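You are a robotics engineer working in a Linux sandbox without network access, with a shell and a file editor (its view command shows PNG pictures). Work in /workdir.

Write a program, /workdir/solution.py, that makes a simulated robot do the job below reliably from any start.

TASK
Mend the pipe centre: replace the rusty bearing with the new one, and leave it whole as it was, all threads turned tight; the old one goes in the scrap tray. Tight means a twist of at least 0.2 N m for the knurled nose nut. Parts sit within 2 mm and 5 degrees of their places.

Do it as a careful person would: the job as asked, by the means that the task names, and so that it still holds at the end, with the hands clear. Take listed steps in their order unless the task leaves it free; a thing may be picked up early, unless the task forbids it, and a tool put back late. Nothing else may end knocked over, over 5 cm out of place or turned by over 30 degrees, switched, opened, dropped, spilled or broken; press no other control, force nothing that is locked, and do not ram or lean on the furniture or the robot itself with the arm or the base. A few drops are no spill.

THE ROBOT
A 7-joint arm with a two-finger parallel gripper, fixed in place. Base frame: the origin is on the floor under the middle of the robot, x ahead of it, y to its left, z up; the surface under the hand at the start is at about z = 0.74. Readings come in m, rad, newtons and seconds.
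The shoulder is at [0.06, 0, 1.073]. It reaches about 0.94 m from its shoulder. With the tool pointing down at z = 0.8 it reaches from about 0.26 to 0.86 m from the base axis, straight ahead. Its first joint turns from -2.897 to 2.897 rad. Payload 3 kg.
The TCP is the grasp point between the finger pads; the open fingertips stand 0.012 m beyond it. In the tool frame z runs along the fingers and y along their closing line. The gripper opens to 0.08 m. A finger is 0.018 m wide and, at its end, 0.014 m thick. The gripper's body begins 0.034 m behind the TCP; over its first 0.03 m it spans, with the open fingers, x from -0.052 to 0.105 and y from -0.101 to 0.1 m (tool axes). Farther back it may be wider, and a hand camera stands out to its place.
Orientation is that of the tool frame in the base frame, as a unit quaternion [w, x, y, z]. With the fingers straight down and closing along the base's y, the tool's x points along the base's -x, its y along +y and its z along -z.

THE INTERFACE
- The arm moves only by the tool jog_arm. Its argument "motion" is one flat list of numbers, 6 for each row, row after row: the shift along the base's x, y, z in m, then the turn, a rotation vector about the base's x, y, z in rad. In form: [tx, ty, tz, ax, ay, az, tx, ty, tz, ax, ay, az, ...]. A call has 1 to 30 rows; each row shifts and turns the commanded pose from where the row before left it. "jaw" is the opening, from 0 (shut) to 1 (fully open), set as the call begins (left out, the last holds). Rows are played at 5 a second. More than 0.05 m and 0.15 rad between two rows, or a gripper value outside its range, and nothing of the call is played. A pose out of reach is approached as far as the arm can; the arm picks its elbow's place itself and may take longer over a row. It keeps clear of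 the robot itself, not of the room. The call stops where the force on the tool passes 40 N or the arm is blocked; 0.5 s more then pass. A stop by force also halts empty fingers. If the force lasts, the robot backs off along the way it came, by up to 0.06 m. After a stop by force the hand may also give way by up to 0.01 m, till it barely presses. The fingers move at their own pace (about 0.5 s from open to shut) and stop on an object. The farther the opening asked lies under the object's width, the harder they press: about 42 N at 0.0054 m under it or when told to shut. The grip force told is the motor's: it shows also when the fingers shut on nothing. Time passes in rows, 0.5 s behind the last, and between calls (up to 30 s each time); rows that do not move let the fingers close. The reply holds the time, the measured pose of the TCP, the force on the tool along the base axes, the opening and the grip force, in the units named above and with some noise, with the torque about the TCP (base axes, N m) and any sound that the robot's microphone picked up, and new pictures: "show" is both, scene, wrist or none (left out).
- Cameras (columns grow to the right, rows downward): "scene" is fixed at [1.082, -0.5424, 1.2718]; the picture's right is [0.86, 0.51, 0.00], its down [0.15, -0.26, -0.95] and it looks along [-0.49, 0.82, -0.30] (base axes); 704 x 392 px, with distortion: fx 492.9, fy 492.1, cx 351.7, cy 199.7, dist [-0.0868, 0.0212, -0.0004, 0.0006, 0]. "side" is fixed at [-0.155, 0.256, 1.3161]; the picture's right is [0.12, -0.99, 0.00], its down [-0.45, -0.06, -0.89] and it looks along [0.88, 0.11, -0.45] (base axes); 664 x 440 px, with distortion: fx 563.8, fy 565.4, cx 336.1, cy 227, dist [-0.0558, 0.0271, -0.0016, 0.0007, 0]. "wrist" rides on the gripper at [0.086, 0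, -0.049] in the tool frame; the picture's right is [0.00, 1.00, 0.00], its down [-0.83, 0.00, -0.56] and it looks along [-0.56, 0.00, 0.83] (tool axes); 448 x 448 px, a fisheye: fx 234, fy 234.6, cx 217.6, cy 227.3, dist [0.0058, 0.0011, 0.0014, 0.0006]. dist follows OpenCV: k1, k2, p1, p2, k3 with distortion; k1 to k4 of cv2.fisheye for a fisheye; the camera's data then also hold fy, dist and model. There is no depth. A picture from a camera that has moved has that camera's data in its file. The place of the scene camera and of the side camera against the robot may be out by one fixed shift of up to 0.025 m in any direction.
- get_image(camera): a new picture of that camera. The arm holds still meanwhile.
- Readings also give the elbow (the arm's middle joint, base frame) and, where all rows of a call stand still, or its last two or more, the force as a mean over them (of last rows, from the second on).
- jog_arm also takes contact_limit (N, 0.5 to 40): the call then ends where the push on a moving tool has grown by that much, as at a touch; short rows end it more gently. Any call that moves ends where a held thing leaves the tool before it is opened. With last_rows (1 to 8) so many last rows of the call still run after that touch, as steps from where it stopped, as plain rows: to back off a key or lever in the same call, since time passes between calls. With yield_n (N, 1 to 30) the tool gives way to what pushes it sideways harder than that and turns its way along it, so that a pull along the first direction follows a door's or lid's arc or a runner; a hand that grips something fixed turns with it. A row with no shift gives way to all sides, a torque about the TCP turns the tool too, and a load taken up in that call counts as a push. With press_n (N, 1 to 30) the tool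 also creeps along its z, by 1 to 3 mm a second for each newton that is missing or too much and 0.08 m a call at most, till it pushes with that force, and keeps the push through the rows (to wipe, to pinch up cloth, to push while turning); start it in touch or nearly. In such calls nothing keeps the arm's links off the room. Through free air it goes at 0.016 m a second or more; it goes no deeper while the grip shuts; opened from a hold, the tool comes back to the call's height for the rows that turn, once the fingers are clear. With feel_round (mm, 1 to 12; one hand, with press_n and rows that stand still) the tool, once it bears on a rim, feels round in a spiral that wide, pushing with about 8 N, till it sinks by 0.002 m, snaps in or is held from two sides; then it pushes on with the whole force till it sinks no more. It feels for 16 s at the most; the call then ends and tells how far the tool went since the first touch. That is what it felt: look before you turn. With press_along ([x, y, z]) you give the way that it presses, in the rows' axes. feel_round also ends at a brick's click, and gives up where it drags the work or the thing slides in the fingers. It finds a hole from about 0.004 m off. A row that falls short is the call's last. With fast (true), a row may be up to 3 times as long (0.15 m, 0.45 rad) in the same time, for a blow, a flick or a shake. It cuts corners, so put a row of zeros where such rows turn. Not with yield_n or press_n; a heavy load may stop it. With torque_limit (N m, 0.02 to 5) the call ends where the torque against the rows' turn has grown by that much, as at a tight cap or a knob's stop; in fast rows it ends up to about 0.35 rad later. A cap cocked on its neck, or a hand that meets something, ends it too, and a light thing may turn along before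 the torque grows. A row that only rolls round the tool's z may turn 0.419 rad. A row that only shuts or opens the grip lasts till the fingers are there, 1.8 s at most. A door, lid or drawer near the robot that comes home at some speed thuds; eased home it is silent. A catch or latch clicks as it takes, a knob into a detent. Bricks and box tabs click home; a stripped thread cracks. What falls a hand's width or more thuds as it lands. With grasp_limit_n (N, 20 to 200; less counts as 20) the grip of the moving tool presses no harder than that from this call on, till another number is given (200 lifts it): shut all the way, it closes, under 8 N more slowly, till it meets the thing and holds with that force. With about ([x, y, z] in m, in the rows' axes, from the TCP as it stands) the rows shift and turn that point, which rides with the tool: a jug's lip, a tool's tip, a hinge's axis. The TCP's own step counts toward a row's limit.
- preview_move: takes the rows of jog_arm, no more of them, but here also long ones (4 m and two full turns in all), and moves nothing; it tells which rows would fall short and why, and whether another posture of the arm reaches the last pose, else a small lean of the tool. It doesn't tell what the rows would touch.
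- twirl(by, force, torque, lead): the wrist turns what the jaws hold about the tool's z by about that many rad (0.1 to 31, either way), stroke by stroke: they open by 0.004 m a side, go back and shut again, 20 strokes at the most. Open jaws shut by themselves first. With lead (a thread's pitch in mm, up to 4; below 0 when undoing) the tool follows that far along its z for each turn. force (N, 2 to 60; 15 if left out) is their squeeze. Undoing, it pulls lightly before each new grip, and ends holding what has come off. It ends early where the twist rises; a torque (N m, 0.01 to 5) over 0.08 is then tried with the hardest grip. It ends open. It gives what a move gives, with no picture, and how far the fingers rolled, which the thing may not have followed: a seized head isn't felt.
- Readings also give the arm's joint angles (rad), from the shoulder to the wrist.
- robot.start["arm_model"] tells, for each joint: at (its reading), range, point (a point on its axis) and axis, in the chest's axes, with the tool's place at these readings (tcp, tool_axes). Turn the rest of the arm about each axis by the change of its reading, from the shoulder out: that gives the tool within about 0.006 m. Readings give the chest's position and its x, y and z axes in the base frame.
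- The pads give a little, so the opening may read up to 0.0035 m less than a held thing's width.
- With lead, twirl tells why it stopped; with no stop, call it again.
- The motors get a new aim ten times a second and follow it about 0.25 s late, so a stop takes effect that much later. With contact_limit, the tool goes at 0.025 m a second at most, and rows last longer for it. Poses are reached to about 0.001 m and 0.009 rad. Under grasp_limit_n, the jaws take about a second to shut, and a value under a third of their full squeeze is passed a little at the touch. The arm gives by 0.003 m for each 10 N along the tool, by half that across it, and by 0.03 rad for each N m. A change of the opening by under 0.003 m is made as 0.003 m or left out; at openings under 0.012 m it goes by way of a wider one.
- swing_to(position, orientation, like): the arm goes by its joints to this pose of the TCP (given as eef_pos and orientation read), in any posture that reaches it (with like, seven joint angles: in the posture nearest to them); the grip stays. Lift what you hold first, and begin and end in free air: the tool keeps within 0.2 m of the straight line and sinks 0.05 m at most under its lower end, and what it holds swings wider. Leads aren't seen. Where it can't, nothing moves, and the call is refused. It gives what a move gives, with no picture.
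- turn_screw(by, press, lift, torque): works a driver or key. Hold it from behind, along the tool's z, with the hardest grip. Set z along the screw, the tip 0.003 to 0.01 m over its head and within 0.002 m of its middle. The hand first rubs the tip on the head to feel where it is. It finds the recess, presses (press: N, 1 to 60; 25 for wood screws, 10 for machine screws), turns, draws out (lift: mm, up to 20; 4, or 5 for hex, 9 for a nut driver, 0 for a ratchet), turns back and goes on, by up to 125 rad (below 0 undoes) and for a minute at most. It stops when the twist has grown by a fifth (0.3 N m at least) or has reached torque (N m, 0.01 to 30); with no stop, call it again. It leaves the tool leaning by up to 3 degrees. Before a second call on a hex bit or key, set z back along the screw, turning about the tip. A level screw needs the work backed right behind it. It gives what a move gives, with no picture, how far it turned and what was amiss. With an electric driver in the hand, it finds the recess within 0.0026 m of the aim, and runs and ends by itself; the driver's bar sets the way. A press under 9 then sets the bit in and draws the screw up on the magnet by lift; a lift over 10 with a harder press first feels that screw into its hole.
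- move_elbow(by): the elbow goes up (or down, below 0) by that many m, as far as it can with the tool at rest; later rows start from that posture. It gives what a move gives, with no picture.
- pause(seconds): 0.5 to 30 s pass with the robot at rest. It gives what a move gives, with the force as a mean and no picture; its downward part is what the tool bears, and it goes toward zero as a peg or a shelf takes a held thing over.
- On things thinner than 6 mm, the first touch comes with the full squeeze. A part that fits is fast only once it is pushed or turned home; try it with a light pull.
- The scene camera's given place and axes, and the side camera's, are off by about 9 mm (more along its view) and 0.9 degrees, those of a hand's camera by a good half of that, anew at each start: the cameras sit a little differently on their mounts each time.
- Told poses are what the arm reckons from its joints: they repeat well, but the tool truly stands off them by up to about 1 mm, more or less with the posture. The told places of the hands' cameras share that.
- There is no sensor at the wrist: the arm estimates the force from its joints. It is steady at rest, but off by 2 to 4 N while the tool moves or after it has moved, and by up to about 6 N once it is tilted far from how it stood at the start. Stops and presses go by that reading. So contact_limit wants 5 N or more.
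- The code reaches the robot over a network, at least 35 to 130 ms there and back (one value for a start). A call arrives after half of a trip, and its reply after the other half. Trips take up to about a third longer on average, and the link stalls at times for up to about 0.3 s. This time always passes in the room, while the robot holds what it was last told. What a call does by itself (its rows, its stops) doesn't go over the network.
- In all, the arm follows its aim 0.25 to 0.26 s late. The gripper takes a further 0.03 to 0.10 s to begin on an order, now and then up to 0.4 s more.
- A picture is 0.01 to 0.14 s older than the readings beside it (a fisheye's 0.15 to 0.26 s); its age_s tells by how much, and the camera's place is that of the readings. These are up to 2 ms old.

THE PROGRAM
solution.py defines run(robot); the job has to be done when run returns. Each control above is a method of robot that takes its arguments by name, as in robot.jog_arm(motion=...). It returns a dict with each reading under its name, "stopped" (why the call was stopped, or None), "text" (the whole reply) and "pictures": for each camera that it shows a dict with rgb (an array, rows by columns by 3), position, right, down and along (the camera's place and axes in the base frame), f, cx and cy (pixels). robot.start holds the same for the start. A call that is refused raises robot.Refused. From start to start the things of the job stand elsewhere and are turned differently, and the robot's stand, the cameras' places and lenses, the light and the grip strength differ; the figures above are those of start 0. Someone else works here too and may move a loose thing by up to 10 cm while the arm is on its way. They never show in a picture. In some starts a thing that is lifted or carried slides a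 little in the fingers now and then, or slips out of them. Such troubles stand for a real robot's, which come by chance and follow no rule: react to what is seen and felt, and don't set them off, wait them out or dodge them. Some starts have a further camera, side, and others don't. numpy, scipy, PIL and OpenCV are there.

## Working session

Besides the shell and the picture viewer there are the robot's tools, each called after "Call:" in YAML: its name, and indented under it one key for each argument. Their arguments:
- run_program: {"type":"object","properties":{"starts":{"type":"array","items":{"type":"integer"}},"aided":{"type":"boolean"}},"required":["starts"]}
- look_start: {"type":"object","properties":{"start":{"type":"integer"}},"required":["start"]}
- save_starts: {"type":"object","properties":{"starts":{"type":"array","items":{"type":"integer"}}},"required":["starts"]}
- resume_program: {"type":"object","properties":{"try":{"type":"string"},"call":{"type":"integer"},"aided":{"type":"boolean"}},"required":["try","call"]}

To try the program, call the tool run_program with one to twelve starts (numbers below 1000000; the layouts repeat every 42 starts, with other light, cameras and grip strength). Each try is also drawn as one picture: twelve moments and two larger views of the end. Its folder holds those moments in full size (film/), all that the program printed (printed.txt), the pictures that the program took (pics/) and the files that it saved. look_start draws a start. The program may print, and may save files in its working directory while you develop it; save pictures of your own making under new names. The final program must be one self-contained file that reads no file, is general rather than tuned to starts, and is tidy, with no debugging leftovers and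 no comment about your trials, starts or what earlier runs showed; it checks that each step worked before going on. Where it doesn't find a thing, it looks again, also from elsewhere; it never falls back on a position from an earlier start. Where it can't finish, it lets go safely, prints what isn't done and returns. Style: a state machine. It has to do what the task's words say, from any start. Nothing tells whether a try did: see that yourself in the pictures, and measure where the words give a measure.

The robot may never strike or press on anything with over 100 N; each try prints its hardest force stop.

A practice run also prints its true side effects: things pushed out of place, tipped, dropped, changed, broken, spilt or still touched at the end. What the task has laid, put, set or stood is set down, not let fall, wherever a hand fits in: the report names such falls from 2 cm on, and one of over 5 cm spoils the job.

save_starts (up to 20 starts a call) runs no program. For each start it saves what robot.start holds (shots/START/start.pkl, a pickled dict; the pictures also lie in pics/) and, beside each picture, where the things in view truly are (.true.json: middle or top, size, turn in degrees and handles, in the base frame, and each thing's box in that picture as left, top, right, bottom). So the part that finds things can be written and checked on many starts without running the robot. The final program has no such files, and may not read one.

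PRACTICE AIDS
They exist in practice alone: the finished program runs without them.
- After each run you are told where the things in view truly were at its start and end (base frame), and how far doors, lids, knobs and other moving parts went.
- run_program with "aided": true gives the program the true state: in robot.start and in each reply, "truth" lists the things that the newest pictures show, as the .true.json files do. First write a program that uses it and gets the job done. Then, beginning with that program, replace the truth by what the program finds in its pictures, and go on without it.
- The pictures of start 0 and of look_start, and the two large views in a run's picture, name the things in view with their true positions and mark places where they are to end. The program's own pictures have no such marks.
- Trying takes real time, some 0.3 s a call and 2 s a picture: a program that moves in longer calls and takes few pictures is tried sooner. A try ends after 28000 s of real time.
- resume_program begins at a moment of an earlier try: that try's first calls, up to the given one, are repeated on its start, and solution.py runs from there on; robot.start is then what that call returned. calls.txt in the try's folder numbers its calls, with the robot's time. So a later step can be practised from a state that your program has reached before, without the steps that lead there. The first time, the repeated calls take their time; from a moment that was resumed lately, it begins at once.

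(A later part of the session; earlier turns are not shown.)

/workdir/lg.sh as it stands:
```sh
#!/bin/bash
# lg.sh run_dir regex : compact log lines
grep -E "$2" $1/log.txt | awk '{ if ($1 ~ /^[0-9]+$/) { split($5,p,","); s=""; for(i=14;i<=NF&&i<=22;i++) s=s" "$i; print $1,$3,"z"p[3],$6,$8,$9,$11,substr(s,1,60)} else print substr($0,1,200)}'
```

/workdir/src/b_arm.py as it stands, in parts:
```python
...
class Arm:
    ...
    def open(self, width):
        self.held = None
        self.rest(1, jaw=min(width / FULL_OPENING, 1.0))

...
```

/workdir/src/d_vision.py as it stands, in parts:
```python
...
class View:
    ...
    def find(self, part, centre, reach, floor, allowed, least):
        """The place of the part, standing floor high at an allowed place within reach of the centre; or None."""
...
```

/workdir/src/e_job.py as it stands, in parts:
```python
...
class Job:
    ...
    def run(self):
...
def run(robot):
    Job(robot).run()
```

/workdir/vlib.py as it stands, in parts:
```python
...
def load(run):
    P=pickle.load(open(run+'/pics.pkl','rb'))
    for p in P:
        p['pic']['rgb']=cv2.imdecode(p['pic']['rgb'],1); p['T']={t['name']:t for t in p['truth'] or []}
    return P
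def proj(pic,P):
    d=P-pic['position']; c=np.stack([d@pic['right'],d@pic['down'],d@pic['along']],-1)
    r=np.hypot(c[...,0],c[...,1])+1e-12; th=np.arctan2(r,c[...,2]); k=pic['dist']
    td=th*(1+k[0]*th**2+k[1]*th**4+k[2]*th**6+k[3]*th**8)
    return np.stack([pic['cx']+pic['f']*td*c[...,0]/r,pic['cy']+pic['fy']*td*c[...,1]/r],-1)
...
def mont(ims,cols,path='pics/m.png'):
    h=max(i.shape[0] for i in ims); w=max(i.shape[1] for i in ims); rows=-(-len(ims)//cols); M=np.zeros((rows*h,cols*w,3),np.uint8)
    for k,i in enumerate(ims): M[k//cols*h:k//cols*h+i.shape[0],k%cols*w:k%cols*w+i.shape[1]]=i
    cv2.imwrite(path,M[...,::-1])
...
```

```bash
cd /workdir && cat vlib.py; ./lg.sh runs/018_start86 '###|spot|chart|FINAL' | cut -c1-220 | tail -60
```

```text
import pickle,glob,numpy as np,cv2
np.set_printoptions(precision=4,suppress=True,linewidth=200)
def load(run):
    P=pickle.load(open(run+'/pics.pkl','rb'))
    for p in P:
        p['pic']['rgb']=cv2.imdecode(p['pic']['rgb'],1); p['T']={t['name']:t for t in p['truth'] or []}
    return P
def proj(pic,P):
    d=P-pic['position']; c=np.stack([d@pic['right'],d@pic['down'],d@pic['along']],-1)
    r=np.hypot(c[...,0],c[...,1])+1e-12; th=np.arctan2(r,c[...,2]); k=pic['dist']
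    td=th*(1+k[0]*th**2+k[1]*th**4+k[2]*th**6+k[3]*th**8)
    return np.stack([pic['cx']+pic['f']*td*c[...,0]/r,pic['cy']+pic['fy']*td*c[...,1]/r],-1)
def rect(pic,xy,z,half,res):
    g=np.arange(-half,half+res/2,res); X,Y=np.meshgrid(xy[0]+g,xy[1]-g); uv=proj(pic,np.stack([X,Y,0*X+z],-1)).astype(np.float32)
    return cv2.remap(pic['rgb'],uv[...,0],uv[...,1],cv2.INTER_CUBIC)
def mont(ims,cols,path='pics/m.png'):
    h=max(i.shape[0] for i in ims); w=max(i.shape[1] for i in ims); rows=-(-len(ims)//cols); M=np.zeros((rows*h,cols*w,3),np.uint8)
    for k,i in enumerate(ims): M[k//cols*h:k//cols*h+i.shape[0],k%cols*w:k%cols*w+i.shape[1]]=i
    cv2.imwrite(path,M[...,::-1])
TRUE={'nose nut':'knurled nose nut','collar':'retaining collar','cone':'centre cone','small bearing':'small front bearing','spacer':'bearing spacer','rusty bearing':'rusty bearing','new bearing':'new bearing'}
def prog():
    g={}; exec(''.join(open(f'src/{n}.py').read() for n in ('a_head','b_arm','c_plan','d_vision')),g); return type('M',(),{k:(staticmethod(v) if callable(v) and not isinstance(v,type) else v) for k,v in g.items() if not k.startswith('__')})
def view(M,p,mount=np.zeros(6)):
    from scipy.spatial.transform import Rotation
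    R=Rotation.from_quat(np.roll(p['ori'],-1)).as_matrix(); pose=M.Pose(np.array(p['pos']),np.arctan2(-R[0,1],R[1,1]),np.arcsin(R[2,0]))
    return M.View(p['pic'],pose,p['width'],{q.name:q for q in M.FACES}.get(p['held']),mount)
   spot cone err [ 0.6 -0.6] [0.60756031 0.40744852] 0.87 {'centre': [0.607, 0.408, 0.76], 'tilt': 0}
   spot small bearing err [0.3 0.2] [0.32832729 0.52915564] 0.88 {'centre': [0.328, 0.529, 0.745], 'tilt': 0}
   spot spacer err [ 1.  -0.9] [0.32895721 0.32812108] 0.86 {'centre': [0.328, 0.329, 0.746], 'tilt': 0}
### scrap, rusty bearing: it slipped out of the fingers
   spot rusty bearing err None None  {'centre': [0.571, 0.367, 0.76], 'tilt': 90}
   spot rusty bearing err None None  {'centre': [0.571, 0.367, 0.76], 'tilt': 90}
   spot rusty bearing err None None  {'centre': [0.571, 0.367, 0.76], 'tilt': 90}
   spot rusty bearing err None None  {'centre': [0.571, 0.367, 0.76], 'tilt': 90}
   spot rusty bearing err None None  {'centre': [0.571, 0.367, 0.76], 'tilt': 90}
   spot rusty bearing err None None  {'centre': [0.571, 0.367, 0.76], 'tilt': 90}
   spot rusty bearing err None None  {'centre': [0.571, 0.367, 0.76], 'tilt': 90}
   spot rusty bearing err None None  {'centre': [0.571, 0.367, 0.76], 'tilt': 90}
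### search, rusty bearing: it is nowhere to be seen
   spot rusty bearing err None None  {'centre': [0.571, 0.367, 0.76], 'tilt': 90}
   spot rusty bearing err None None  {'centre': [0.571, 0.367, 0.76], 'tilt': 90}
   spot rusty bearing err None None  {'centre': [0.571, 0.367, 0.76], 'tilt': 90}
   spot rusty bearing err None None  {'centre': [0.571, 0.367, 0.76], 'tilt': 90}
   spot rusty bearing err None None  {'centre': [0.571, 0.367, 0.76], 'tilt': 90}
   spot rusty bearing err None None  {'centre': [0.571, 0.367, 0.76], 'tilt': 90}
   spot rusty bearing err None None  {'centre': [0.571, 0.367, 0.76], 'tilt': 90}
   spot rusty bearing err None None  {'centre': [0.571, 0.367, 0.76], 'tilt': 90}
### search, rusty bearing: it is nowhere to be seen
   spot rusty bearing err None None  {'centre': [0.571, 0.367, 0.76], 'tilt': 90}
   spot rusty bearing err None None  {'centre': [0.571, 0.367, 0.76], 'tilt': 90}
   spot rusty bearing err None None  {'centre': [0.571, 0.367, 0.76], 'tilt': 90}
   spot rusty bearing err None None  {'centre': [0.571, 0.367, 0.76], 'tilt': 90}
   spot rusty bearing err None None  {'centre': [0.571, 0.367, 0.76], 'tilt': 90}
   spot rusty bearing err None None  {'centre': [0.571, 0.367, 0.76], 'tilt': 90}
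   spot rusty bearing err None None  {'centre': [0.571, 0.367, 0.76], 'tilt': 90}
   spot rusty bearing err None None  {'centre': [0.571, 0.367, 0.76], 'tilt': 90}
### search, rusty bearing: it is nowhere to be seen
   spot rusty bearing err None None  {'centre': [0.571, 0.367, 0.76], 'tilt': 90}
   spot rusty bearing err None None  {'centre': [0.571, 0.367, 0.76], 'tilt': 90}
   spot rusty bearing err None None  {'centre': [0.571, 0.367, 0.76], 'tilt': 90}
   spot rusty bearing err None None  {'centre': [0.571, 0.367, 0.76], 'tilt': 90}
   spot rusty bearing err None None  {'centre': [0.571, 0.367, 0.76], 'tilt': 90}
   spot rusty bearing err None None  {'centre': [0.571, 0.367, 0.76], 'tilt': 90}
   spot rusty bearing err None None  {'centre': [0.571, 0.367, 0.76], 'tilt': 90}
   spot rusty bearing err None None  {'centre': [0.571, 0.367, 0.76], 'tilt': 90}
### search, rusty bearing: it is nowhere to be seen
   spot rusty bearing err None None  {'centre': [0.571, 0.367, 0.76], 'tilt': 90}
   spot rusty bearing err None None  {'centre': [0.571, 0.367, 0.76], 'tilt': 90}
   spot rusty bearing err None None  {'centre': [0.571, 0.367, 0.76], 'tilt': 90}
   spot rusty bearing err None None  {'centre': [0.571, 0.367, 0.76], 'tilt': 90}
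   spot rusty bearing err None None  {'centre': [0.571, 0.367, 0.76], 'tilt': 90}
   spot rusty bearing err None None  {'centre': [0.571, 0.367, 0.76], 'tilt': 90}
   spot rusty bearing err None None  {'centre': [0.571, 0.367, 0.76], 'tilt': 90}
   spot rusty bearing err None None  {'centre': [0.571, 0.367, 0.76], 'tilt': 90}
### search, rusty bearing: it is nowhere to be seen
   spot rusty bearing err None None  {'centre': [0.571, 0.367, 0.76], 'tilt': 90}
   spot rusty bearing err None None  {'centre': [0.571, 0.367, 0.76], 'tilt': 90}
   spot rusty bearing err None None  {'centre': [0.571, 0.367, 0.76], 'tilt': 90}
   spot rusty bearing err None None  {'centre': [0.571, 0.367, 0.76], 'tilt': 90}
   spot rusty bearing err None None  {'centre': [0.571, 0.367, 0.76], 'tilt': 90}
   spot rusty bearing err None None  {'centre': [0.571, 0.367, 0.76], 'tilt': 90}
   spot rusty bearing err None None  {'centre': [0.571, 0.367, 0.76], 'tilt': 90}
   spot rusty bearing err None None  {'centre': [0.571, 0.367, 0.76], 'tilt': 90}
### search, rusty bearing: it is nowhere to be seen
### Not done: the rusty bearing is not in the scrap tray; the new bearing is not in its place; the spacer is not in its place; the small bearing is not in its place; the cone is not in its place; the 
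FINAL {'new bearing': ([0.445, 0.619, 0.746], -157.0, 0), 'centre cone': ([0.607, 0.408, 0.76], -45.0, 0), 'retaining collar': ([0.428, 0.348, 0.744], -96.0, 0), 'knurled nose nut': ([0.349, 0.428, 0.
```

```bash
cd /workdir && ./lg.sh runs/018_start90 '###|spot|chart|FINAL' | cut -c1-200 | tail -60; ls runs/018_start90 runs/018_start90/film
```

```text
   spot new bearing err [ 2.8 -1.1] [0.38480293 0.44390867] 0.86 {'centre': [0.382, 0.445, 0.746], 'tilt': 0}
chart: spindle [ 0.5 -0.3] pyaw 0 lvl -0.3 tray [ 2.4 -0.4] new [ 2.8 -1.1] leaf [-1.  -2.3] clutter 232 views 6
   spot nose nut err [-0.1  0.1] [0.24185076 0.65411799] 0.90 {'centre': [0.242, 0.654, 0.746], 'tilt': 0}
   spot collar err [-0.1  0.4] [0.24191358 0.53644138] 0.91 {'centre': [0.242, 0.536, 0.744], 'tilt': 0}
   spot cone err [ 0. -0.] [0.24202563 0.39395894] 0.88 {'centre': [0.242, 0.394, 0.76], 'tilt': 0}
   spot small bearing err [-0.2  0.2] [0.26177542 0.7551712 ] 0.90 {'centre': [0.262, 0.755, 0.745], 'tilt': 0}
   spot spacer err [-0.3  0.6] [0.16172295 0.59456351] 0.88 {'centre': [0.162, 0.594, 0.746], 'tilt': 0}
   spot rusty bearing err [ 0.7 -0.5] [0.51274546 0.40147776] 0.68 {'centre': [0.512, 0.402, 0.75], 'tilt': 0}
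   spot new bearing err [1.3 0.4] [0.38330293 0.44540867] 0.92 {'centre': [0.382, 0.445, 0.746], 'tilt': 0}
   spot spacer err [-0.3  0.6] [0.16172295 0.59456351] 0.89 {'centre': [0.162, 0.594, 0.746], 'tilt': 0}
   spot small bearing err [0.8 0.2] [0.26277542 0.7551712 ] 0.89 {'centre': [0.262, 0.755, 0.745], 'tilt': 0}
### fetch, small bearing: it slipped out of the fingers
   spot small bearing err [-0.4  0.2] [0.2596 0.7632] 0.90 {'centre': [0.26, 0.763, 0.745], 'tilt': 0}
   spot small bearing err [-0.4  0.2] [0.2596 0.7632] 0.90 {'centre': [0.26, 0.763, 0.745], 'tilt': 0}
   spot small bearing err [-0.4  0.2] [0.2596 0.7632] 0.91 {'centre': [0.26, 0.763, 0.745], 'tilt': 0}
   spot cone err [ 0. -0.] [0.24202563 0.39395894] 0.85 {'centre': [0.242, 0.394, 0.76], 'tilt': 0}
### fetch, cone: it slipped out of the fingers
   spot cone err [0.7 0.3] [0.2417 0.3943] 0.91 {'centre': [0.241, 0.394, 0.76], 'tilt': 0}
   spot cone err [0.2 0.3] [0.2412 0.3943] 0.89 {'centre': [0.241, 0.394, 0.76], 'tilt': 0}
   spot cone err [0.2 0.3] [0.2412 0.3943] 0.89 {'centre': [0.241, 0.394, 0.76], 'tilt': 0}
   spot collar err [-0.6 -0.1] [0.24141358 0.53594138] 0.96 {'centre': [0.242, 0.536, 0.744], 'tilt': 0}
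   spot nose nut err [0.4 1.1] [0.24235076 0.65511799] 0.88 {'centre': [0.242, 0.654, 0.746], 'tilt': 0}
### fit, nose nut: it slipped out of the fingers
   spot nose nut err None None  {'centre': [-0.068, 0.752, 0.753], 'tilt': 90}
   spot nose nut err None None  {'centre': [-0.068, 0.752, 0.753], 'tilt': 90}
   spot nose nut err None None  {'centre': [-0.068, 0.752, 0.753], 'tilt': 90}
   spot nose nut err None None  {'centre': [-0.068, 0.752, 0.753], 'tilt': 90}
   spot nose nut err None None  {'centre': [-0.068, 0.752, 0.753], 'tilt': 90}
   spot nose nut err None None  {'centre': [-0.068, 0.752, 0.753], 'tilt': 90}
   spot nose nut err None None  {'centre': [-0.068, 0.752, 0.753], 'tilt': 90}
   spot nose nut err None None  {'centre': [-0.068, 0.752, 0.753], 'tilt': 90}
### search, nose nut: it is nowhere to be seen
   spot nose nut err None None  {'centre': [-0.068, 0.752, 0.753], 'tilt': 90}
   spot nose nut err [-10.    5.8] [-0.07804533  0.7577893 ] 0.61 {'centre': [-0.068, 0.752, 0.753], 'tilt': 90}
   spot nose nut err [4.  4.3] [-0.06404533  0.7562893 ] 0.66 {'centre': [-0.068, 0.752, 0.753], 'tilt': 90}
   spot nose nut err [3.5 4.3] [-0.06454533  0.7562893 ] 0.66 {'centre': [-0.068, 0.752, 0.753], 'tilt': 90}
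### fetch, nose nut: the jaws shut to 12 mm, which is not the nose nut
   spot nose nut err None None  {'centre': [-0.066, 0.758, 0.753], 'tilt': 90}
   spot nose nut err [-3.5 -2.7] [-0.06954533  0.7552893 ] 0.64 {'centre': [-0.066, 0.758, 0.753], 'tilt': 90}
### fetch, nose nut: the jaws shut to 12 mm, which is not the nose nut
   spot nose nut err None None  {'centre': [-0.067, 0.753, 0.753], 'tilt': 90}
   spot nose nut err [-4.  -1.7] [-0.07104533  0.7512893 ] 0.62 {'centre': [-0.067, 0.753, 0.753], 'tilt': 90}
### fetch, nose nut: the jaws shut to 12 mm, which is not the nose nut
   spot nose nut err None None  {'centre': [-0.071, 0.751, 0.753], 'tilt': 90}
   spot nose nut err [-4.   0.8] [-0.07504533  0.7517893 ] 0.61 {'centre': [-0.071, 0.751, 0.753], 'tilt': 90}
### fetch, nose nut: the jaws shut to 12 mm, which is not the nose nut
   spot nose nut err None None  {'centre': [-0.074, 0.741, 0.753], 'tilt': 90}
   spot nose nut err [-4.   2.3] [-0.07804533  0.7432893 ] 0.61 {'centre': [-0.074, 0.741, 0.753], 'tilt': 90}
### fetch, nose nut: the jaws shut to 12 mm, which is not the nose nut
   spot nose nut err None None  {'centre': [-0.078, 0.745, 0.753], 'tilt': 90}
   spot nose nut err [-5.   3.3] [-0.08304533  0.7482893 ] 0.67 {'centre': [-0.078, 0.745, 0.753], 'tilt': 90}
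### fetch, nose nut: the jaws shut to 12 mm, which is not the nose nut
### Not done: the nose nut is not in its place; the nose nut is not tight
FINAL {'new bearing': ([0.382, 0.594, 0.79], -134.0, 0), 'centre cone': ([0.382, 0.594, 0.802], -48.0, 0), 'retaining collar': ([0.381, 0.594, 0.828], -60.0, 0), 'knurled nose nut': ([-0.084, 0.747, 0
runs/018_start90:
calls.txt
film
film.png
log.txt
pics
pics.pkl
printed.txt
solution.py

runs/018_start90/film:
00_0s.png
01_43s.png
02_83s.png
03_110s.png
04_158s.png
05_218s.png
06_300s.png
07_412s.png
08_565s.png
09_662s.png
10_773s.png
11_870s.png
```

```bash
cd /workdir && cat > e1.py <<'E'
from vlib import *
ims=[]
for run,name in(('runs/018_start86','rusty bearing'),('runs/018_start90','knurled nose nut')):
    P=load(run); k=0
    for p in P:
        t=p['T'].get(name)
        if t and t.get('tilt')==90:
            c=np.array(t['centre']); d=np.linalg.norm(p['pic']['position']-c)
            if k<6 and (run.endswith('86') or d<0.3):
                print(run,p['n'],p['state'],t,round(d,3))
                uv=proj(p['pic'],c); im=p['pic']['rgb'].copy(); 
                x,y=int(uv[0]),int(uv[1]); im=cv2.copyMakeBorder(im,60,60,60,60,0)[y:y+120,x:x+120]
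                if im.shape[:2]==(120,120): ims.append(cv2.resize(im,None,fx=2.5,fy=2.5,interpolation=cv2.INTER_CUBIC)); k+=1
mont(ims,4)
E
python3 e1.py | cut -c1-330; grep -n -B3 -A3 'slipped' runs/018_start86/log.txt runs/018_start90/log.txt | cut -c1-260
```

```text
runs/018_start86 214 ['search', 'look_at', 'view', 'look', 'rest'] {'name': 'rusty bearing', 'centre': [0.571, 0.367, 0.76], 'size': [0.04, 0.04, 0.012], 'yaw': 157.0, 'tilt': 90, 'foot_top_z': [0.738, 0.782]} 0.235
runs/018_start86 218 ['search', 'look_at', 'view', 'look', 'rest'] {'name': 'rusty bearing', 'centre': [0.571, 0.367, 0.76], 'size': [0.04, 0.04, 0.012], 'yaw': 157.0, 'tilt': 90, 'foot_top_z': [0.738, 0.782]} 0.29
runs/018_start86 222 ['search', 'look_at', 'view', 'look', 'rest'] {'name': 'rusty bearing', 'centre': [0.571, 0.367, 0.76], 'size': [0.04, 0.04, 0.012], 'yaw': 157.0, 'tilt': 90, 'foot_top_z': [0.738, 0.782]} 0.279
runs/018_start86 225 ['search', 'look_at', 'view', 'look', 'rest'] {'name': 'rusty bearing', 'centre': [0.571, 0.367, 0.76], 'size': [0.04, 0.04, 0.012], 'yaw': 157.0, 'tilt': 90, 'foot_top_z': [0.738, 0.782]} 0.316
runs/018_start86 228 ['search', 'look_at', 'view', 'look', 'rest'] {'name': 'rusty bearing', 'centre': [0.571, 0.367, 0.76], 'size': [0.04, 0.04, 0.012], 'yaw': 157.0, 'tilt': 90, 'foot_top_z': [0.738, 0.782]} 0.238
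runs/018_start86 231 ['search', 'look_at', 'view', 'look', 'rest'] {'name': 'rusty bearing', 'centre': [0.571, 0.367, 0.76], 'size': [0.04, 0.04, 0.012], 'yaw': 157.0, 'tilt': 90, 'foot_top_z': [0.738, 0.782]} 0.413
runs/018_start86 243 ['search', 'look_at', 'view', 'look', 'rest'] {'name': 'rusty bearing', 'centre': [0.571, 0.367, 0.76], 'size': [0.04, 0.04, 0.012], 'yaw': 157.0, 'tilt': 90, 'foot_top_z': [0.738, 0.782]} 0.243
runs/018_start90 540 ['search', 'look_at', 'view', 'look', 'rest'] {'name': 'knurled nose nut', 'centre': [-0.068, 0.752, 0.753], 'size': [0.026, 0.026, 0.012], 'yaw': -27.0, 'tilt': 90, 'foot_top_z': [0.739, 0.767]} 0.192
runs/018_start90 543 ['fetch', 'look_at', 'view', 'look', 'rest'] {'name': 'knurled nose nut', 'centre': [-0.068, 0.752, 0.753], 'size': [0.026, 0.026, 0.012], 'yaw': -27.0, 'tilt': 90, 'foot_top_z': [0.739, 0.767]} 0.188
runs/018_start90 559 ['fetch', 'look_at', 'view', 'look', 'rest'] {'name': 'knurled nose nut', 'centre': [-0.066, 0.758, 0.753], 'size': [0.026, 0.026, 0.012], 'yaw': -36.0, 'tilt': 90, 'foot_top_z': [0.737, 0.77]} 0.193
runs/018_start90 562 ['fetch', 'confirm', 'sight', 'look_at', 'view', 'look', 'rest'] {'name': 'knurled nose nut', 'centre': [-0.066, 0.758, 0.753], 'size': [0.026, 0.026, 0.012], 'yaw': -36.0, 'tilt': 90, 'foot_top_z': [0.737, 0.77]} 0.191
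runs/018_start90 578 ['fetch', 'look_at', 'view', 'look', 'rest'] {'name': 'knurled nose nut', 'centre': [-0.067, 0.753, 0.753], 'size': [0.026, 0.026, 0.012], 'yaw': -50.0, 'tilt': 90, 'foot_top_z': [0.74, 0.766]} 0.19
runs/018_start90 581 ['fetch', 'confirm', 'sight', 'look_at', 'view', 'look', 'rest'] {'name': 'knurled nose nut', 'centre': [-0.067, 0.753, 0.753], 'size': [0.026, 0.026, 0.012], 'yaw': -50.0, 'tilt': 90, 'foot_top_z': [0.74, 0.766]} 0.191
runs/018_start86/log.txt-213-206 t307 lift_off[rusty] n7 p0.4853,0.4936,0.8681 e0.3,-0.2,-0.1 y2.156(-0.003) t0.524 F-2,1,-0.9 T0.29 w39.0 g40 el+0.10  
runs/018_start86/log.txt-214-207 t308 scrap.look_at.travel[rusty] n3 p0.4851,0.4933,0.9360 e0.1,-0.5,1.0 y2.156(-0.003) t0.524 F-0,0,-0.8 T0.17 w39.0 g40 el+0.09  
runs/018_start86/log.txt-215-208 t310 scrap.look_at.travel[rusty] n9 p0.5434,0.3429,0.9354 e-37.3,93.3,0.4 y2.235(-0.045) t0.201 F-1,2,0.6 T0.03 w0.0 g31 el+0.05  stopped in row 6: the held thing left the tool; the commanded pose is now the measured one heard:
runs/018_start86/log.txt:216:### scrap, rusty bearing: it slipped out of the fingers
runs/018_start86/log.txt-217-209 t311 back_off.open.rest[rusty] n1 p0.5433,0.3432,0.9355 e-0.1,0.3,0.1 y2.234(-0.001) t0.201 F-1,0,0.8 T0.13 w61.7 g0 el+0.05 {'jaw': 0.775} 
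runs/018_start86/log.txt-218-210 t312 back_off[rusty] n1 p0.5434,0.3432,0.9355 e0.0,0.3,0.1 y2.234(-0.001) t0.201 F-1,-0,0.5 T0.11 w61.7 g0 el+0.05  
runs/018_start86/log.txt-219-211 t313 search.open.rest[rusty] n1 p0.5434,0.3432,0.9355 e0.0,0.3,0.1 y2.234(-0.001) t0.201 F-1,-0,0.5 T0.12 w79.8 g0 el+0.05 {'jaw': 1.0} 
--
runs/018_start90/log.txt-319-308 t445 fetch.take_hold.grip.rest[small] n1 p0.2630,0.7553,0.7540 e0.2,0.1,0.1 y3.402(-0.000) t-0.003 F0,1,0.5 T0.01 w30.9 g45 el+0.01 {'jaw': 0.0} 
runs/018_start90/log.txt-320-309 t446 fetch.take_hold.grip.rest[small] n1 p0.2629,0.7553,0.7540 e0.1,0.1,0.1 y3.402(-0.000) t-0.003 F0,1,-0.1 T0.01 w30.9 g45 el+0.01 {'jaw': 0.0} 
runs/018_start90/log.txt-321-310 t447 fetch[small] n6 p0.2626,0.7552,0.8192 e-0.2,0.0,-51.2 y3.402(-0.000) t-0.003 F-2,-0,0.7 T-0.03 w0.0 g34 el+0.01  stopped in row 4: the held thing left the tool; the commanded pose is now the measured one
runs/018_start90/log.txt:322:### fetch, small bearing: it slipped out of the fingers
runs/018_start90/log.txt-323-311 t448 back_off.open.rest[small] n1 p0.2627,0.7549,0.8190 e0.1,-0.3,-0.2 y3.402(+0.000) t-0.003 F-2,-1,-0.3 T0.18 w53.8 g0 el+0.01 {'jaw': 0.6749999999999999} 
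runs/018_start90/log.txt-324-312 t450 back_off[small] n7 p0.2629,0.7550,0.8848 e0.3,-0.2,-0.2 y3.402(+0.000) t-0.003 F-2,2,0.1 T0.02 w53.8 g0 el+0.01  
runs/018_start90/log.txt-325-313 t451 search.open.rest[small] n1 p0.2629,0.7551,0.8849 e0.3,-0.1,-0.1 y3.402(+0.000) t-0.003 F-2,3,0.3 T0.02 w79.8 g0 el+0.01 {'jaw': 1.0} 
--
runs/018_start90/log.txt-392-376 t526 fetch.take_hold.grip.rest[cone] n1 p0.2424,0.3943,0.7672 e0.4,0.3,1.0 y1.922(-0.002) t-0.003 F-0,-0,-0.4 T0.00 w57.7 g45 el+0.05 {'jaw': 0.0} 
runs/018_start90/log.txt-393-377 t527 fetch.take_hold.grip.rest[cone] n1 p0.2424,0.3943,0.7672 e0.4,0.3,1.0 y1.922(-0.002) t-0.003 F-0,-0,-0.2 T0.00 w57.7 g45 el+0.05 {'jaw': 0.0} 
runs/018_start90/log.txt-394-378 t528 fetch[cone] n6 p0.2422,0.3938,0.8604 e0.2,-0.2,-22.3 y1.923(+0.000) t0.002 F-1,1,1.3 T0.11 w0.0 g34 el+0.02  stopped in row 5: the held thing left the tool; the commanded pose is now the measured one
runs/018_start90/log.txt:395:### fetch, cone: it slipped out of the fingers
runs/018_start90/log.txt-396-379 t530 back_off.open.rest[cone] n1 p0.2423,0.3937,0.8607 e0.1,-0.1,0.3 y1.922(-0.002) t0.002 F-0,1,1.0 T0.16 w80.1 g0 el+0.02 {'jaw': 1.0} 
runs/018_start90/log.txt-397-380 t531 back_off[cone] n3 p0.2425,0.3939,0.8846 e0.3,0.1,-0.4 y1.922(-0.002) t0.002 F-3,1,-1.4 T-0.10 w80.1 g0 el+0.00  
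runs/018_start90/log.txt-398-381 t532 search.open.rest[cone] n1 p0.2425,0.3939,0.8844 e0.3,0.1,-0.6 y1.922(-0.002) t0.002 F-3,1,-1.2 T-0.11 w80.1 g0 el+0.00 {'jaw': 1.0} 
--
runs/018_start90/log.txt-495-473 t643 fetch[nose] n6 p0.2420,0.6543,0.8700 e-0.4,-0.8,-0.4 y3.132(-0.000) t-0.004 F-1,3,-1.5 T0.11 w25.0 g45 el+0.01  
runs/018_start90/log.txt-496-474 t644 fit.travel[nose] n1 p0.2420,0.6548,0.8704 e-0.4,-0.3,-0.2 y3.132(-0.000) t-0.004 F-1,3,-1.0 T0.11 w25.0 g45 el+0.01  
runs/018_start90/log.txt-497-475 t645 fit.travel[nose] n7 p0.3630,0.6009,0.8701 e-19.0,7.5,-0.5 y3.825(-0.098) t-0.001 F-0,1,0.9 T0.05 w0.0 g35 el-0.01  stopped in row 7: the held thing left the tool; the commanded pose is now the measured one heard: thud
runs/018_start90/log.txt:498:### fit, nose nut: it slipped out of the fingers
runs/018_start90/log.txt-499-476 t646 back_off.open.rest[nose] n1 p0.3627,0.6008,0.8701 e-0.3,-0.1,0.0 y3.825(+0.000) t0.001 F0,2,0.6 T0.12 w48.1 g0 el-0.01 {'jaw': 0.6} 
runs/018_start90/log.txt-500-477 t647 back_off[nose] n2 p0.3628,0.6007,0.8847 e-0.2,-0.2,-0.3 y3.825(+0.000) t0.001 F-1,1,-0.1 T-0.01 w48.1 g0 el-0.01  
runs/018_start90/log.txt-501-478 t648 search.open.rest[nose] n1 p0.3629,0.6007,0.8848 e-0.1,-0.2,-0.2 y3.825(+0.000) t0.001 F-1,1,-0.0 T-0.01 w80.1 g0 el-0.01 {'jaw': 1.0} 
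```

View /workdir/pics/m.png

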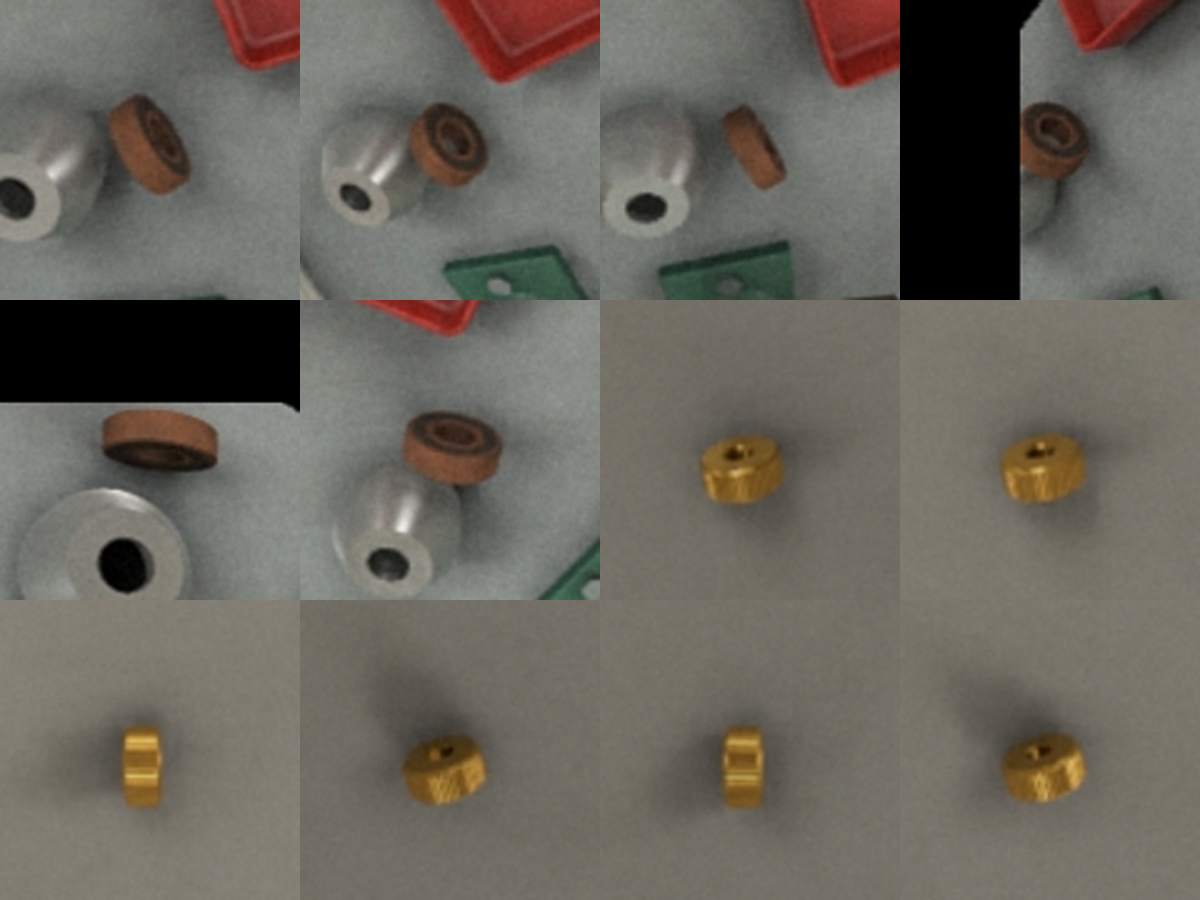

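```bash
cd /workdir && cat > s2.py <<'E'
import glob,re
for run in sorted(glob.glob('runs/01[5-9]_*')+glob.glob('runs/02*_*')):
    try: L=open(run+'/log.txt').read().split('\n')
    except: continue
    for i,l in enumerate(L):
        if l.startswith('###') and 'slipped' in l:
            prev=L[i-1].split(); nxt=next((x for x in L[i:] if 'spot' in x[:10]),'')
            print(run[5:],l[4:].split(':')[0],prev[2],prev[4],'thud' in L[i-1],'->',nxt[nxt.find('{'):])
E
python3 s2.py; ./lg.sh runs/018_start117 '###|spot nose' | cut -c1-150 | head -50
```

```text
015_start31 fit, new bearing fit.travel[new] p0.4812,0.3600,0.8718 True -> 
015_start7 park, small bearing park.travel[small] p0.4930,0.6414,0.8745 True -> 
017_start54 lift_off, collar lift_off[collar] p0.4177,0.5582,0.8507 False -> {'centre': [0.418, 0.559, 0.828], 'tilt': 2}
017_start54 park, collar park.travel[collar] p0.2786,0.6178,0.8747 True -> {'centre': [0.286, 0.611, 0.744], 'tilt': 0}
017_start54 fit, spacer fit.travel[spacer] p0.3246,0.5355,0.8696 True -> {'centre': [0.246, 0.508, 0.746], 'tilt': 0}
017_start54 fetch, small bearing fetch[small] p0.3579,0.6997,0.8705 True -> {'centre': [0.355, 0.703, 0.745], 'tilt': 0}
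017_start68 lift_off, small bearing lift_off[small] p0.6297,0.5584,0.8588 False -> {'centre': [0.629, 0.558, 0.816], 'tilt': 1}
017_start70 lift_off, rusty bearing lift_off[rusty] p0.4101,0.6295,0.8173 False -> {'centre': [0.417, 0.63, 0.794], 'tilt': 2}
017_start70 fit, small bearing fit.travel[small] p0.4054,0.6307,0.8716 True -> {'centre': [0.364, 0.606, 0.751], 'tilt': 25}
017_start70 fetch, collar fetch[collar] p0.2764,0.5701,0.8145 False -> {'centre': [0.276, 0.57, 0.744], 'tilt': 0}
017_start70 fit, collar fit.travel[collar] p0.3840,0.6149,0.8701 True -> {'centre': [0.337, 0.628, 0.744], 'tilt': 0}
017_start70 fit, collar fit.travel[collar] p0.3554,0.6048,0.8711 True -> {'centre': [0.324, 0.581, 0.744], 'tilt': 0}
017_start75 fit, small bearing fit.travel[small] p0.5814,0.4936,0.8714 True -> {'centre': [0.666, 0.4, 0.745], 'tilt': 180}
017_start75 fetch, collar fetch[collar] p0.6930,0.3022,0.8419 False -> {'centre': [0.696, 0.298, 0.744], 'tilt': 0}
018_start105 lift_off, collar lift_off[collar] p0.4519,0.5233,0.8618 False -> {'centre': [0.453, 0.523, 0.828], 'tilt': 1}
018_start105 park, small bearing park.travel[small] p0.5915,0.4438,0.8757 True -> {'centre': [0.594, 0.448, 0.745], 'tilt': 0}
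018_start105 fit, spacer fit.travel[spacer] p0.3494,0.4207,0.8712 True -> {'centre': [0.323, 0.395, 0.746], 'tilt': 0}
018_start105 fetch, small bearing fetch[small] p0.3714,0.6443,0.8332 False -> {'centre': [0.37, 0.643, 0.745], 'tilt': 0}
018_start117 park, nose nut park.travel[nose] p0.6636,0.4262,0.8746 True -> {'centre': [0.631, 0.458, 0.746], 'tilt': 0}
018_start86 scrap, rusty bearing scrap.look_at.travel[rusty] p0.5434,0.3429,0.9354 True -> {'centre': [0.571, 0.367, 0.76], 'tilt': 90}
018_start90 fetch, small bearing fetch[small] p0.2626,0.7552,0.8192 False -> {'centre': [0.26, 0.763, 0.745], 'tilt': 0}
018_start90 fetch, cone fetch[cone] p0.2422,0.3938,0.8604 False -> {'centre': [0.241, 0.394, 0.76], 'tilt': 0}
018_start90 fit, nose nut fit.travel[nose] p0.3630,0.6009,0.8701 True -> {'centre': [-0.068, 0.752, 0.753], 'tilt': 90}
018_start97 park, cone park.travel[cone] p0.5798,0.3954,0.8834 True -> {'centre': [0.618, 0.36, 0.76], 'tilt': 0}
### park, nose nut: it slipped out of the fingers
   spot nose nut err None None  {'centre': [0.631, 0.458, 0.746], 'tilt': 0}
   spot nose nut err None None  {'centre': [0.631, 0.458, 0.746], 'tilt': 0}
   spot nose nut err None None  {'centre': [0.631, 0.458, 0.746], 'tilt': 0}
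   spot nose nut err None None  {'centre': [0.631, 0.458, 0.746], 'tilt': 0}
   spot nose nut err None None  {'centre': [0.631, 0.458, 0.746], 'tilt': 0}
   spot nose nut err [1.8 3.2] [0.63280891 0.4612384 ] 0.82 {'centre': [0.631, 0.458, 0.746], 'tilt': 0}
   spot nose nut err None None  {'centre': [0.631, 0.458, 0.746], 'tilt': 0}
   spot nose nut err None None  {'centre': [0.631, 0.458, 0.746], 'tilt': 0}
   spot nose nut err None None  {'centre': [0.631, 0.458, 0.746], 'tilt': 0}
   spot nose nut err None None  {'centre': [0.631, 0.458, 0.746], 'tilt': 0}
### search, nose nut: it is nowhere to be seen
   spot nose nut err None None  {'centre': [0.631, 0.458, 0.746], 'tilt': 0}
   spot nose nut err None None  {'centre': [0.631, 0.458, 0.746], 'tilt': 0}
   spot nose nut err None None  {'centre': [0.631, 0.458, 0.746], 'tilt': 0}
   spot nose nut err None None  {'centre': [0.631, 0.458, 0.746], 'tilt': 0}
   spot nose nut err None None  {'centre': [0.631, 0.458, 0.746], 'tilt': 0}
   spot nose nut err [1.8 4.2] [0.63280891 0.4622384 ] 0.83 {'centre': [0.631, 0.458, 0.746], 'tilt': 0}
   spot nose nut err None None  {'centre': [0.631, 0.458, 0.746], 'tilt': 0}
   spot nose nut err None None  {'centre': [0.631, 0.458, 0.746], 'tilt': 0}
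   spot nose nut err None None  {'centre': [0.631, 0.458, 0.746], 'tilt': 0}
   spot nose nut err None None  {'centre': [0.631, 0.458, 0.746], 'tilt': 0}
### search, nose nut: it is nowhere to be seen
   spot nose nut err None None  {'centre': [0.631, 0.458, 0.746], 'tilt': 0}
   spot nose nut err None None  {'centre': [0.631, 0.458, 0.746], 'tilt': 0}
   spot nose nut err None None  {'centre': [0.631, 0.458, 0.746], 'tilt': 0}
   spot nose nut err None None  {'centre': [0.631, 0.458, 0.746], 'tilt': 0}
   spot nose nut err None None  {'centre': [0.631, 0.458, 0.746], 'tilt': 0}
   spot nose nut err [1.8 3.2] [0.63280891 0.4612384 ] 0.84 {'centre': [0.631, 0.458, 0.746], 'tilt': 0}
   spot nose nut err None None  {'centre': [0.631, 0.458, 0.746], 'tilt': 0}
   spot nose nut err [ 0.8 -0.3] [0.63180891 0.4577384 ] 0.52 {'centre': [0.631, 0.458, 0.746], 'tilt': 0}
   spot nose nut err None None  {'centre': [0.631, 0.458, 0.746], 'tilt': 0}
   spot nose nut err [ 0.8 -0.3] [0.63180891 0.4577384 ] 0.50 {'centre': [0.631, 0.458, 0.746], 'tilt': 0}
   spot nose nut err [0.5 0.1] [0.57354686 0.34308382] 0.78 {'centre': [0.573, 0.343, 0.746], 'tilt': 0}
   spot nose nut err [0.5 0.1] [0.57354686 0.34308382] 0.79 {'centre': [0.573, 0.343, 0.746], 'tilt': 0}
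### The nose nut holds against 0.33 N m.
### Done: the pipe centre is mended.
```

```bash
cd /workdir && cat > e2.py <<'E'
from vlib import *
ims=[]
for run,name,cond in(('runs/018_start117','knurled nose nut',lambda t:abs(t['centre'][0]-.631)<.002),('runs/017_start70','small front bearing',lambda t:t['tilt']==25)):
    P=load(run); k=0
    for p in P:
        t=p['T'].get(name)
        if t and cond(t):
            c=np.array(t['centre']); d=np.linalg.norm(p['pic']['position']-c)
            if k<(9 if '117' in run else 3):
                uv=proj(p['pic'],c); im=p['pic']['rgb'].copy(); 
                x,y=int(uv[0]),int(uv[1]); im=cv2.copyMakeBorder(im,60,60,60,60,0)[y:y+120,x:x+120]
                if im.shape[:2]==(120,120): ims.append(cv2.resize(im,None,fx=2.5,fy=2.5,interpolation=cv2.INTER_CUBIC)); k+=1; print(run,p['n'],p['state'][:2],round(d,3))
mont(ims,4)
E
python3 e2.py | cut -c1-330;  ./lg.sh runs/017_start70 '###|spot small' | cut -c1-150 | head -30
```

```text
runs/018_start117 116 ['search', 'look_at'] 0.261
runs/018_start117 120 ['search', 'look_at'] 0.335
runs/018_start117 124 ['search', 'look_at'] 0.29
runs/018_start117 128 ['search', 'look_at'] 0.332
runs/018_start117 135 ['search', 'look_at'] 0.314
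runs/018_start117 138 ['search', 'look_at'] 0.198
runs/018_start117 141 ['search', 'sight'] 0.196
runs/018_start117 149 ['search', 'look_at'] 0.344
runs/018_start117 155 ['search', 'look_at'] 0.26
runs/017_start70 365 ['search', 'look_at'] 0.259
runs/017_start70 381 ['search', 'look_at'] 0.29
runs/017_start70 385 ['search', 'look_at'] 0.276
   spot small bearing err [0.4 0.6] [0.21743046 0.65059878] 0.93 {'centre': [0.217, 0.65, 0.745], 'tilt': 0}
### lift_off, rusty bearing: it slipped out of the fingers
   spot small bearing err [0.4 0.1] [0.21743046 0.65009878] 0.91 {'centre': [0.217, 0.65, 0.745], 'tilt': 0}
### fit, small bearing: it slipped out of the fingers
   spot small bearing err None None  {'centre': [0.364, 0.606, 0.751], 'tilt': 25}
   spot small bearing err None None  {'centre': [0.364, 0.606, 0.751], 'tilt': 25}
   spot small bearing err None None  {'centre': [0.364, 0.606, 0.751], 'tilt': 25}
   spot small bearing err None None  {'centre': [0.364, 0.606, 0.751], 'tilt': 25}
   spot small bearing err None None  {'centre': [0.364, 0.606, 0.751], 'tilt': 25}
   spot small bearing err None None  {'centre': [0.364, 0.606, 0.751], 'tilt': 25}
   spot small bearing err None None  {'centre': [0.364, 0.606, 0.751], 'tilt': 25}
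   spot small bearing err None None  {'centre': [0.364, 0.606, 0.751], 'tilt': 25}
### search, small bearing: it is nowhere to be seen
   spot small bearing err [-1.1  0.2] [0.3629 0.6062] 0.65 {'centre': [0.364, 0.606, 0.751], 'tilt': 25}
   spot small bearing err [0.4 1.7] [0.3644 0.6077] 0.64 {'centre': [0.364, 0.606, 0.751], 'tilt': 25}
   spot small bearing err [0.4 1.2] [0.3644 0.6072] 0.66 {'centre': [0.364, 0.606, 0.751], 'tilt': 25}
   spot small bearing err [ 0.6 -0. ] [0.27662228 0.67196272] 0.91 {'centre': [0.276, 0.672, 0.745], 'tilt': 0}
   spot small bearing err [ 0.1 -0. ] [0.27612228 0.67196272] 0.89 {'centre': [0.276, 0.672, 0.745], 'tilt': 0}
### fetch, collar: it slipped out of the fingers
### fit, collar: it slipped out of the fingers
### fit, collar: it slipped out of the fingers
### The nose nut holds against 0.23 N m.
### Done: the pipe centre is mended.
```

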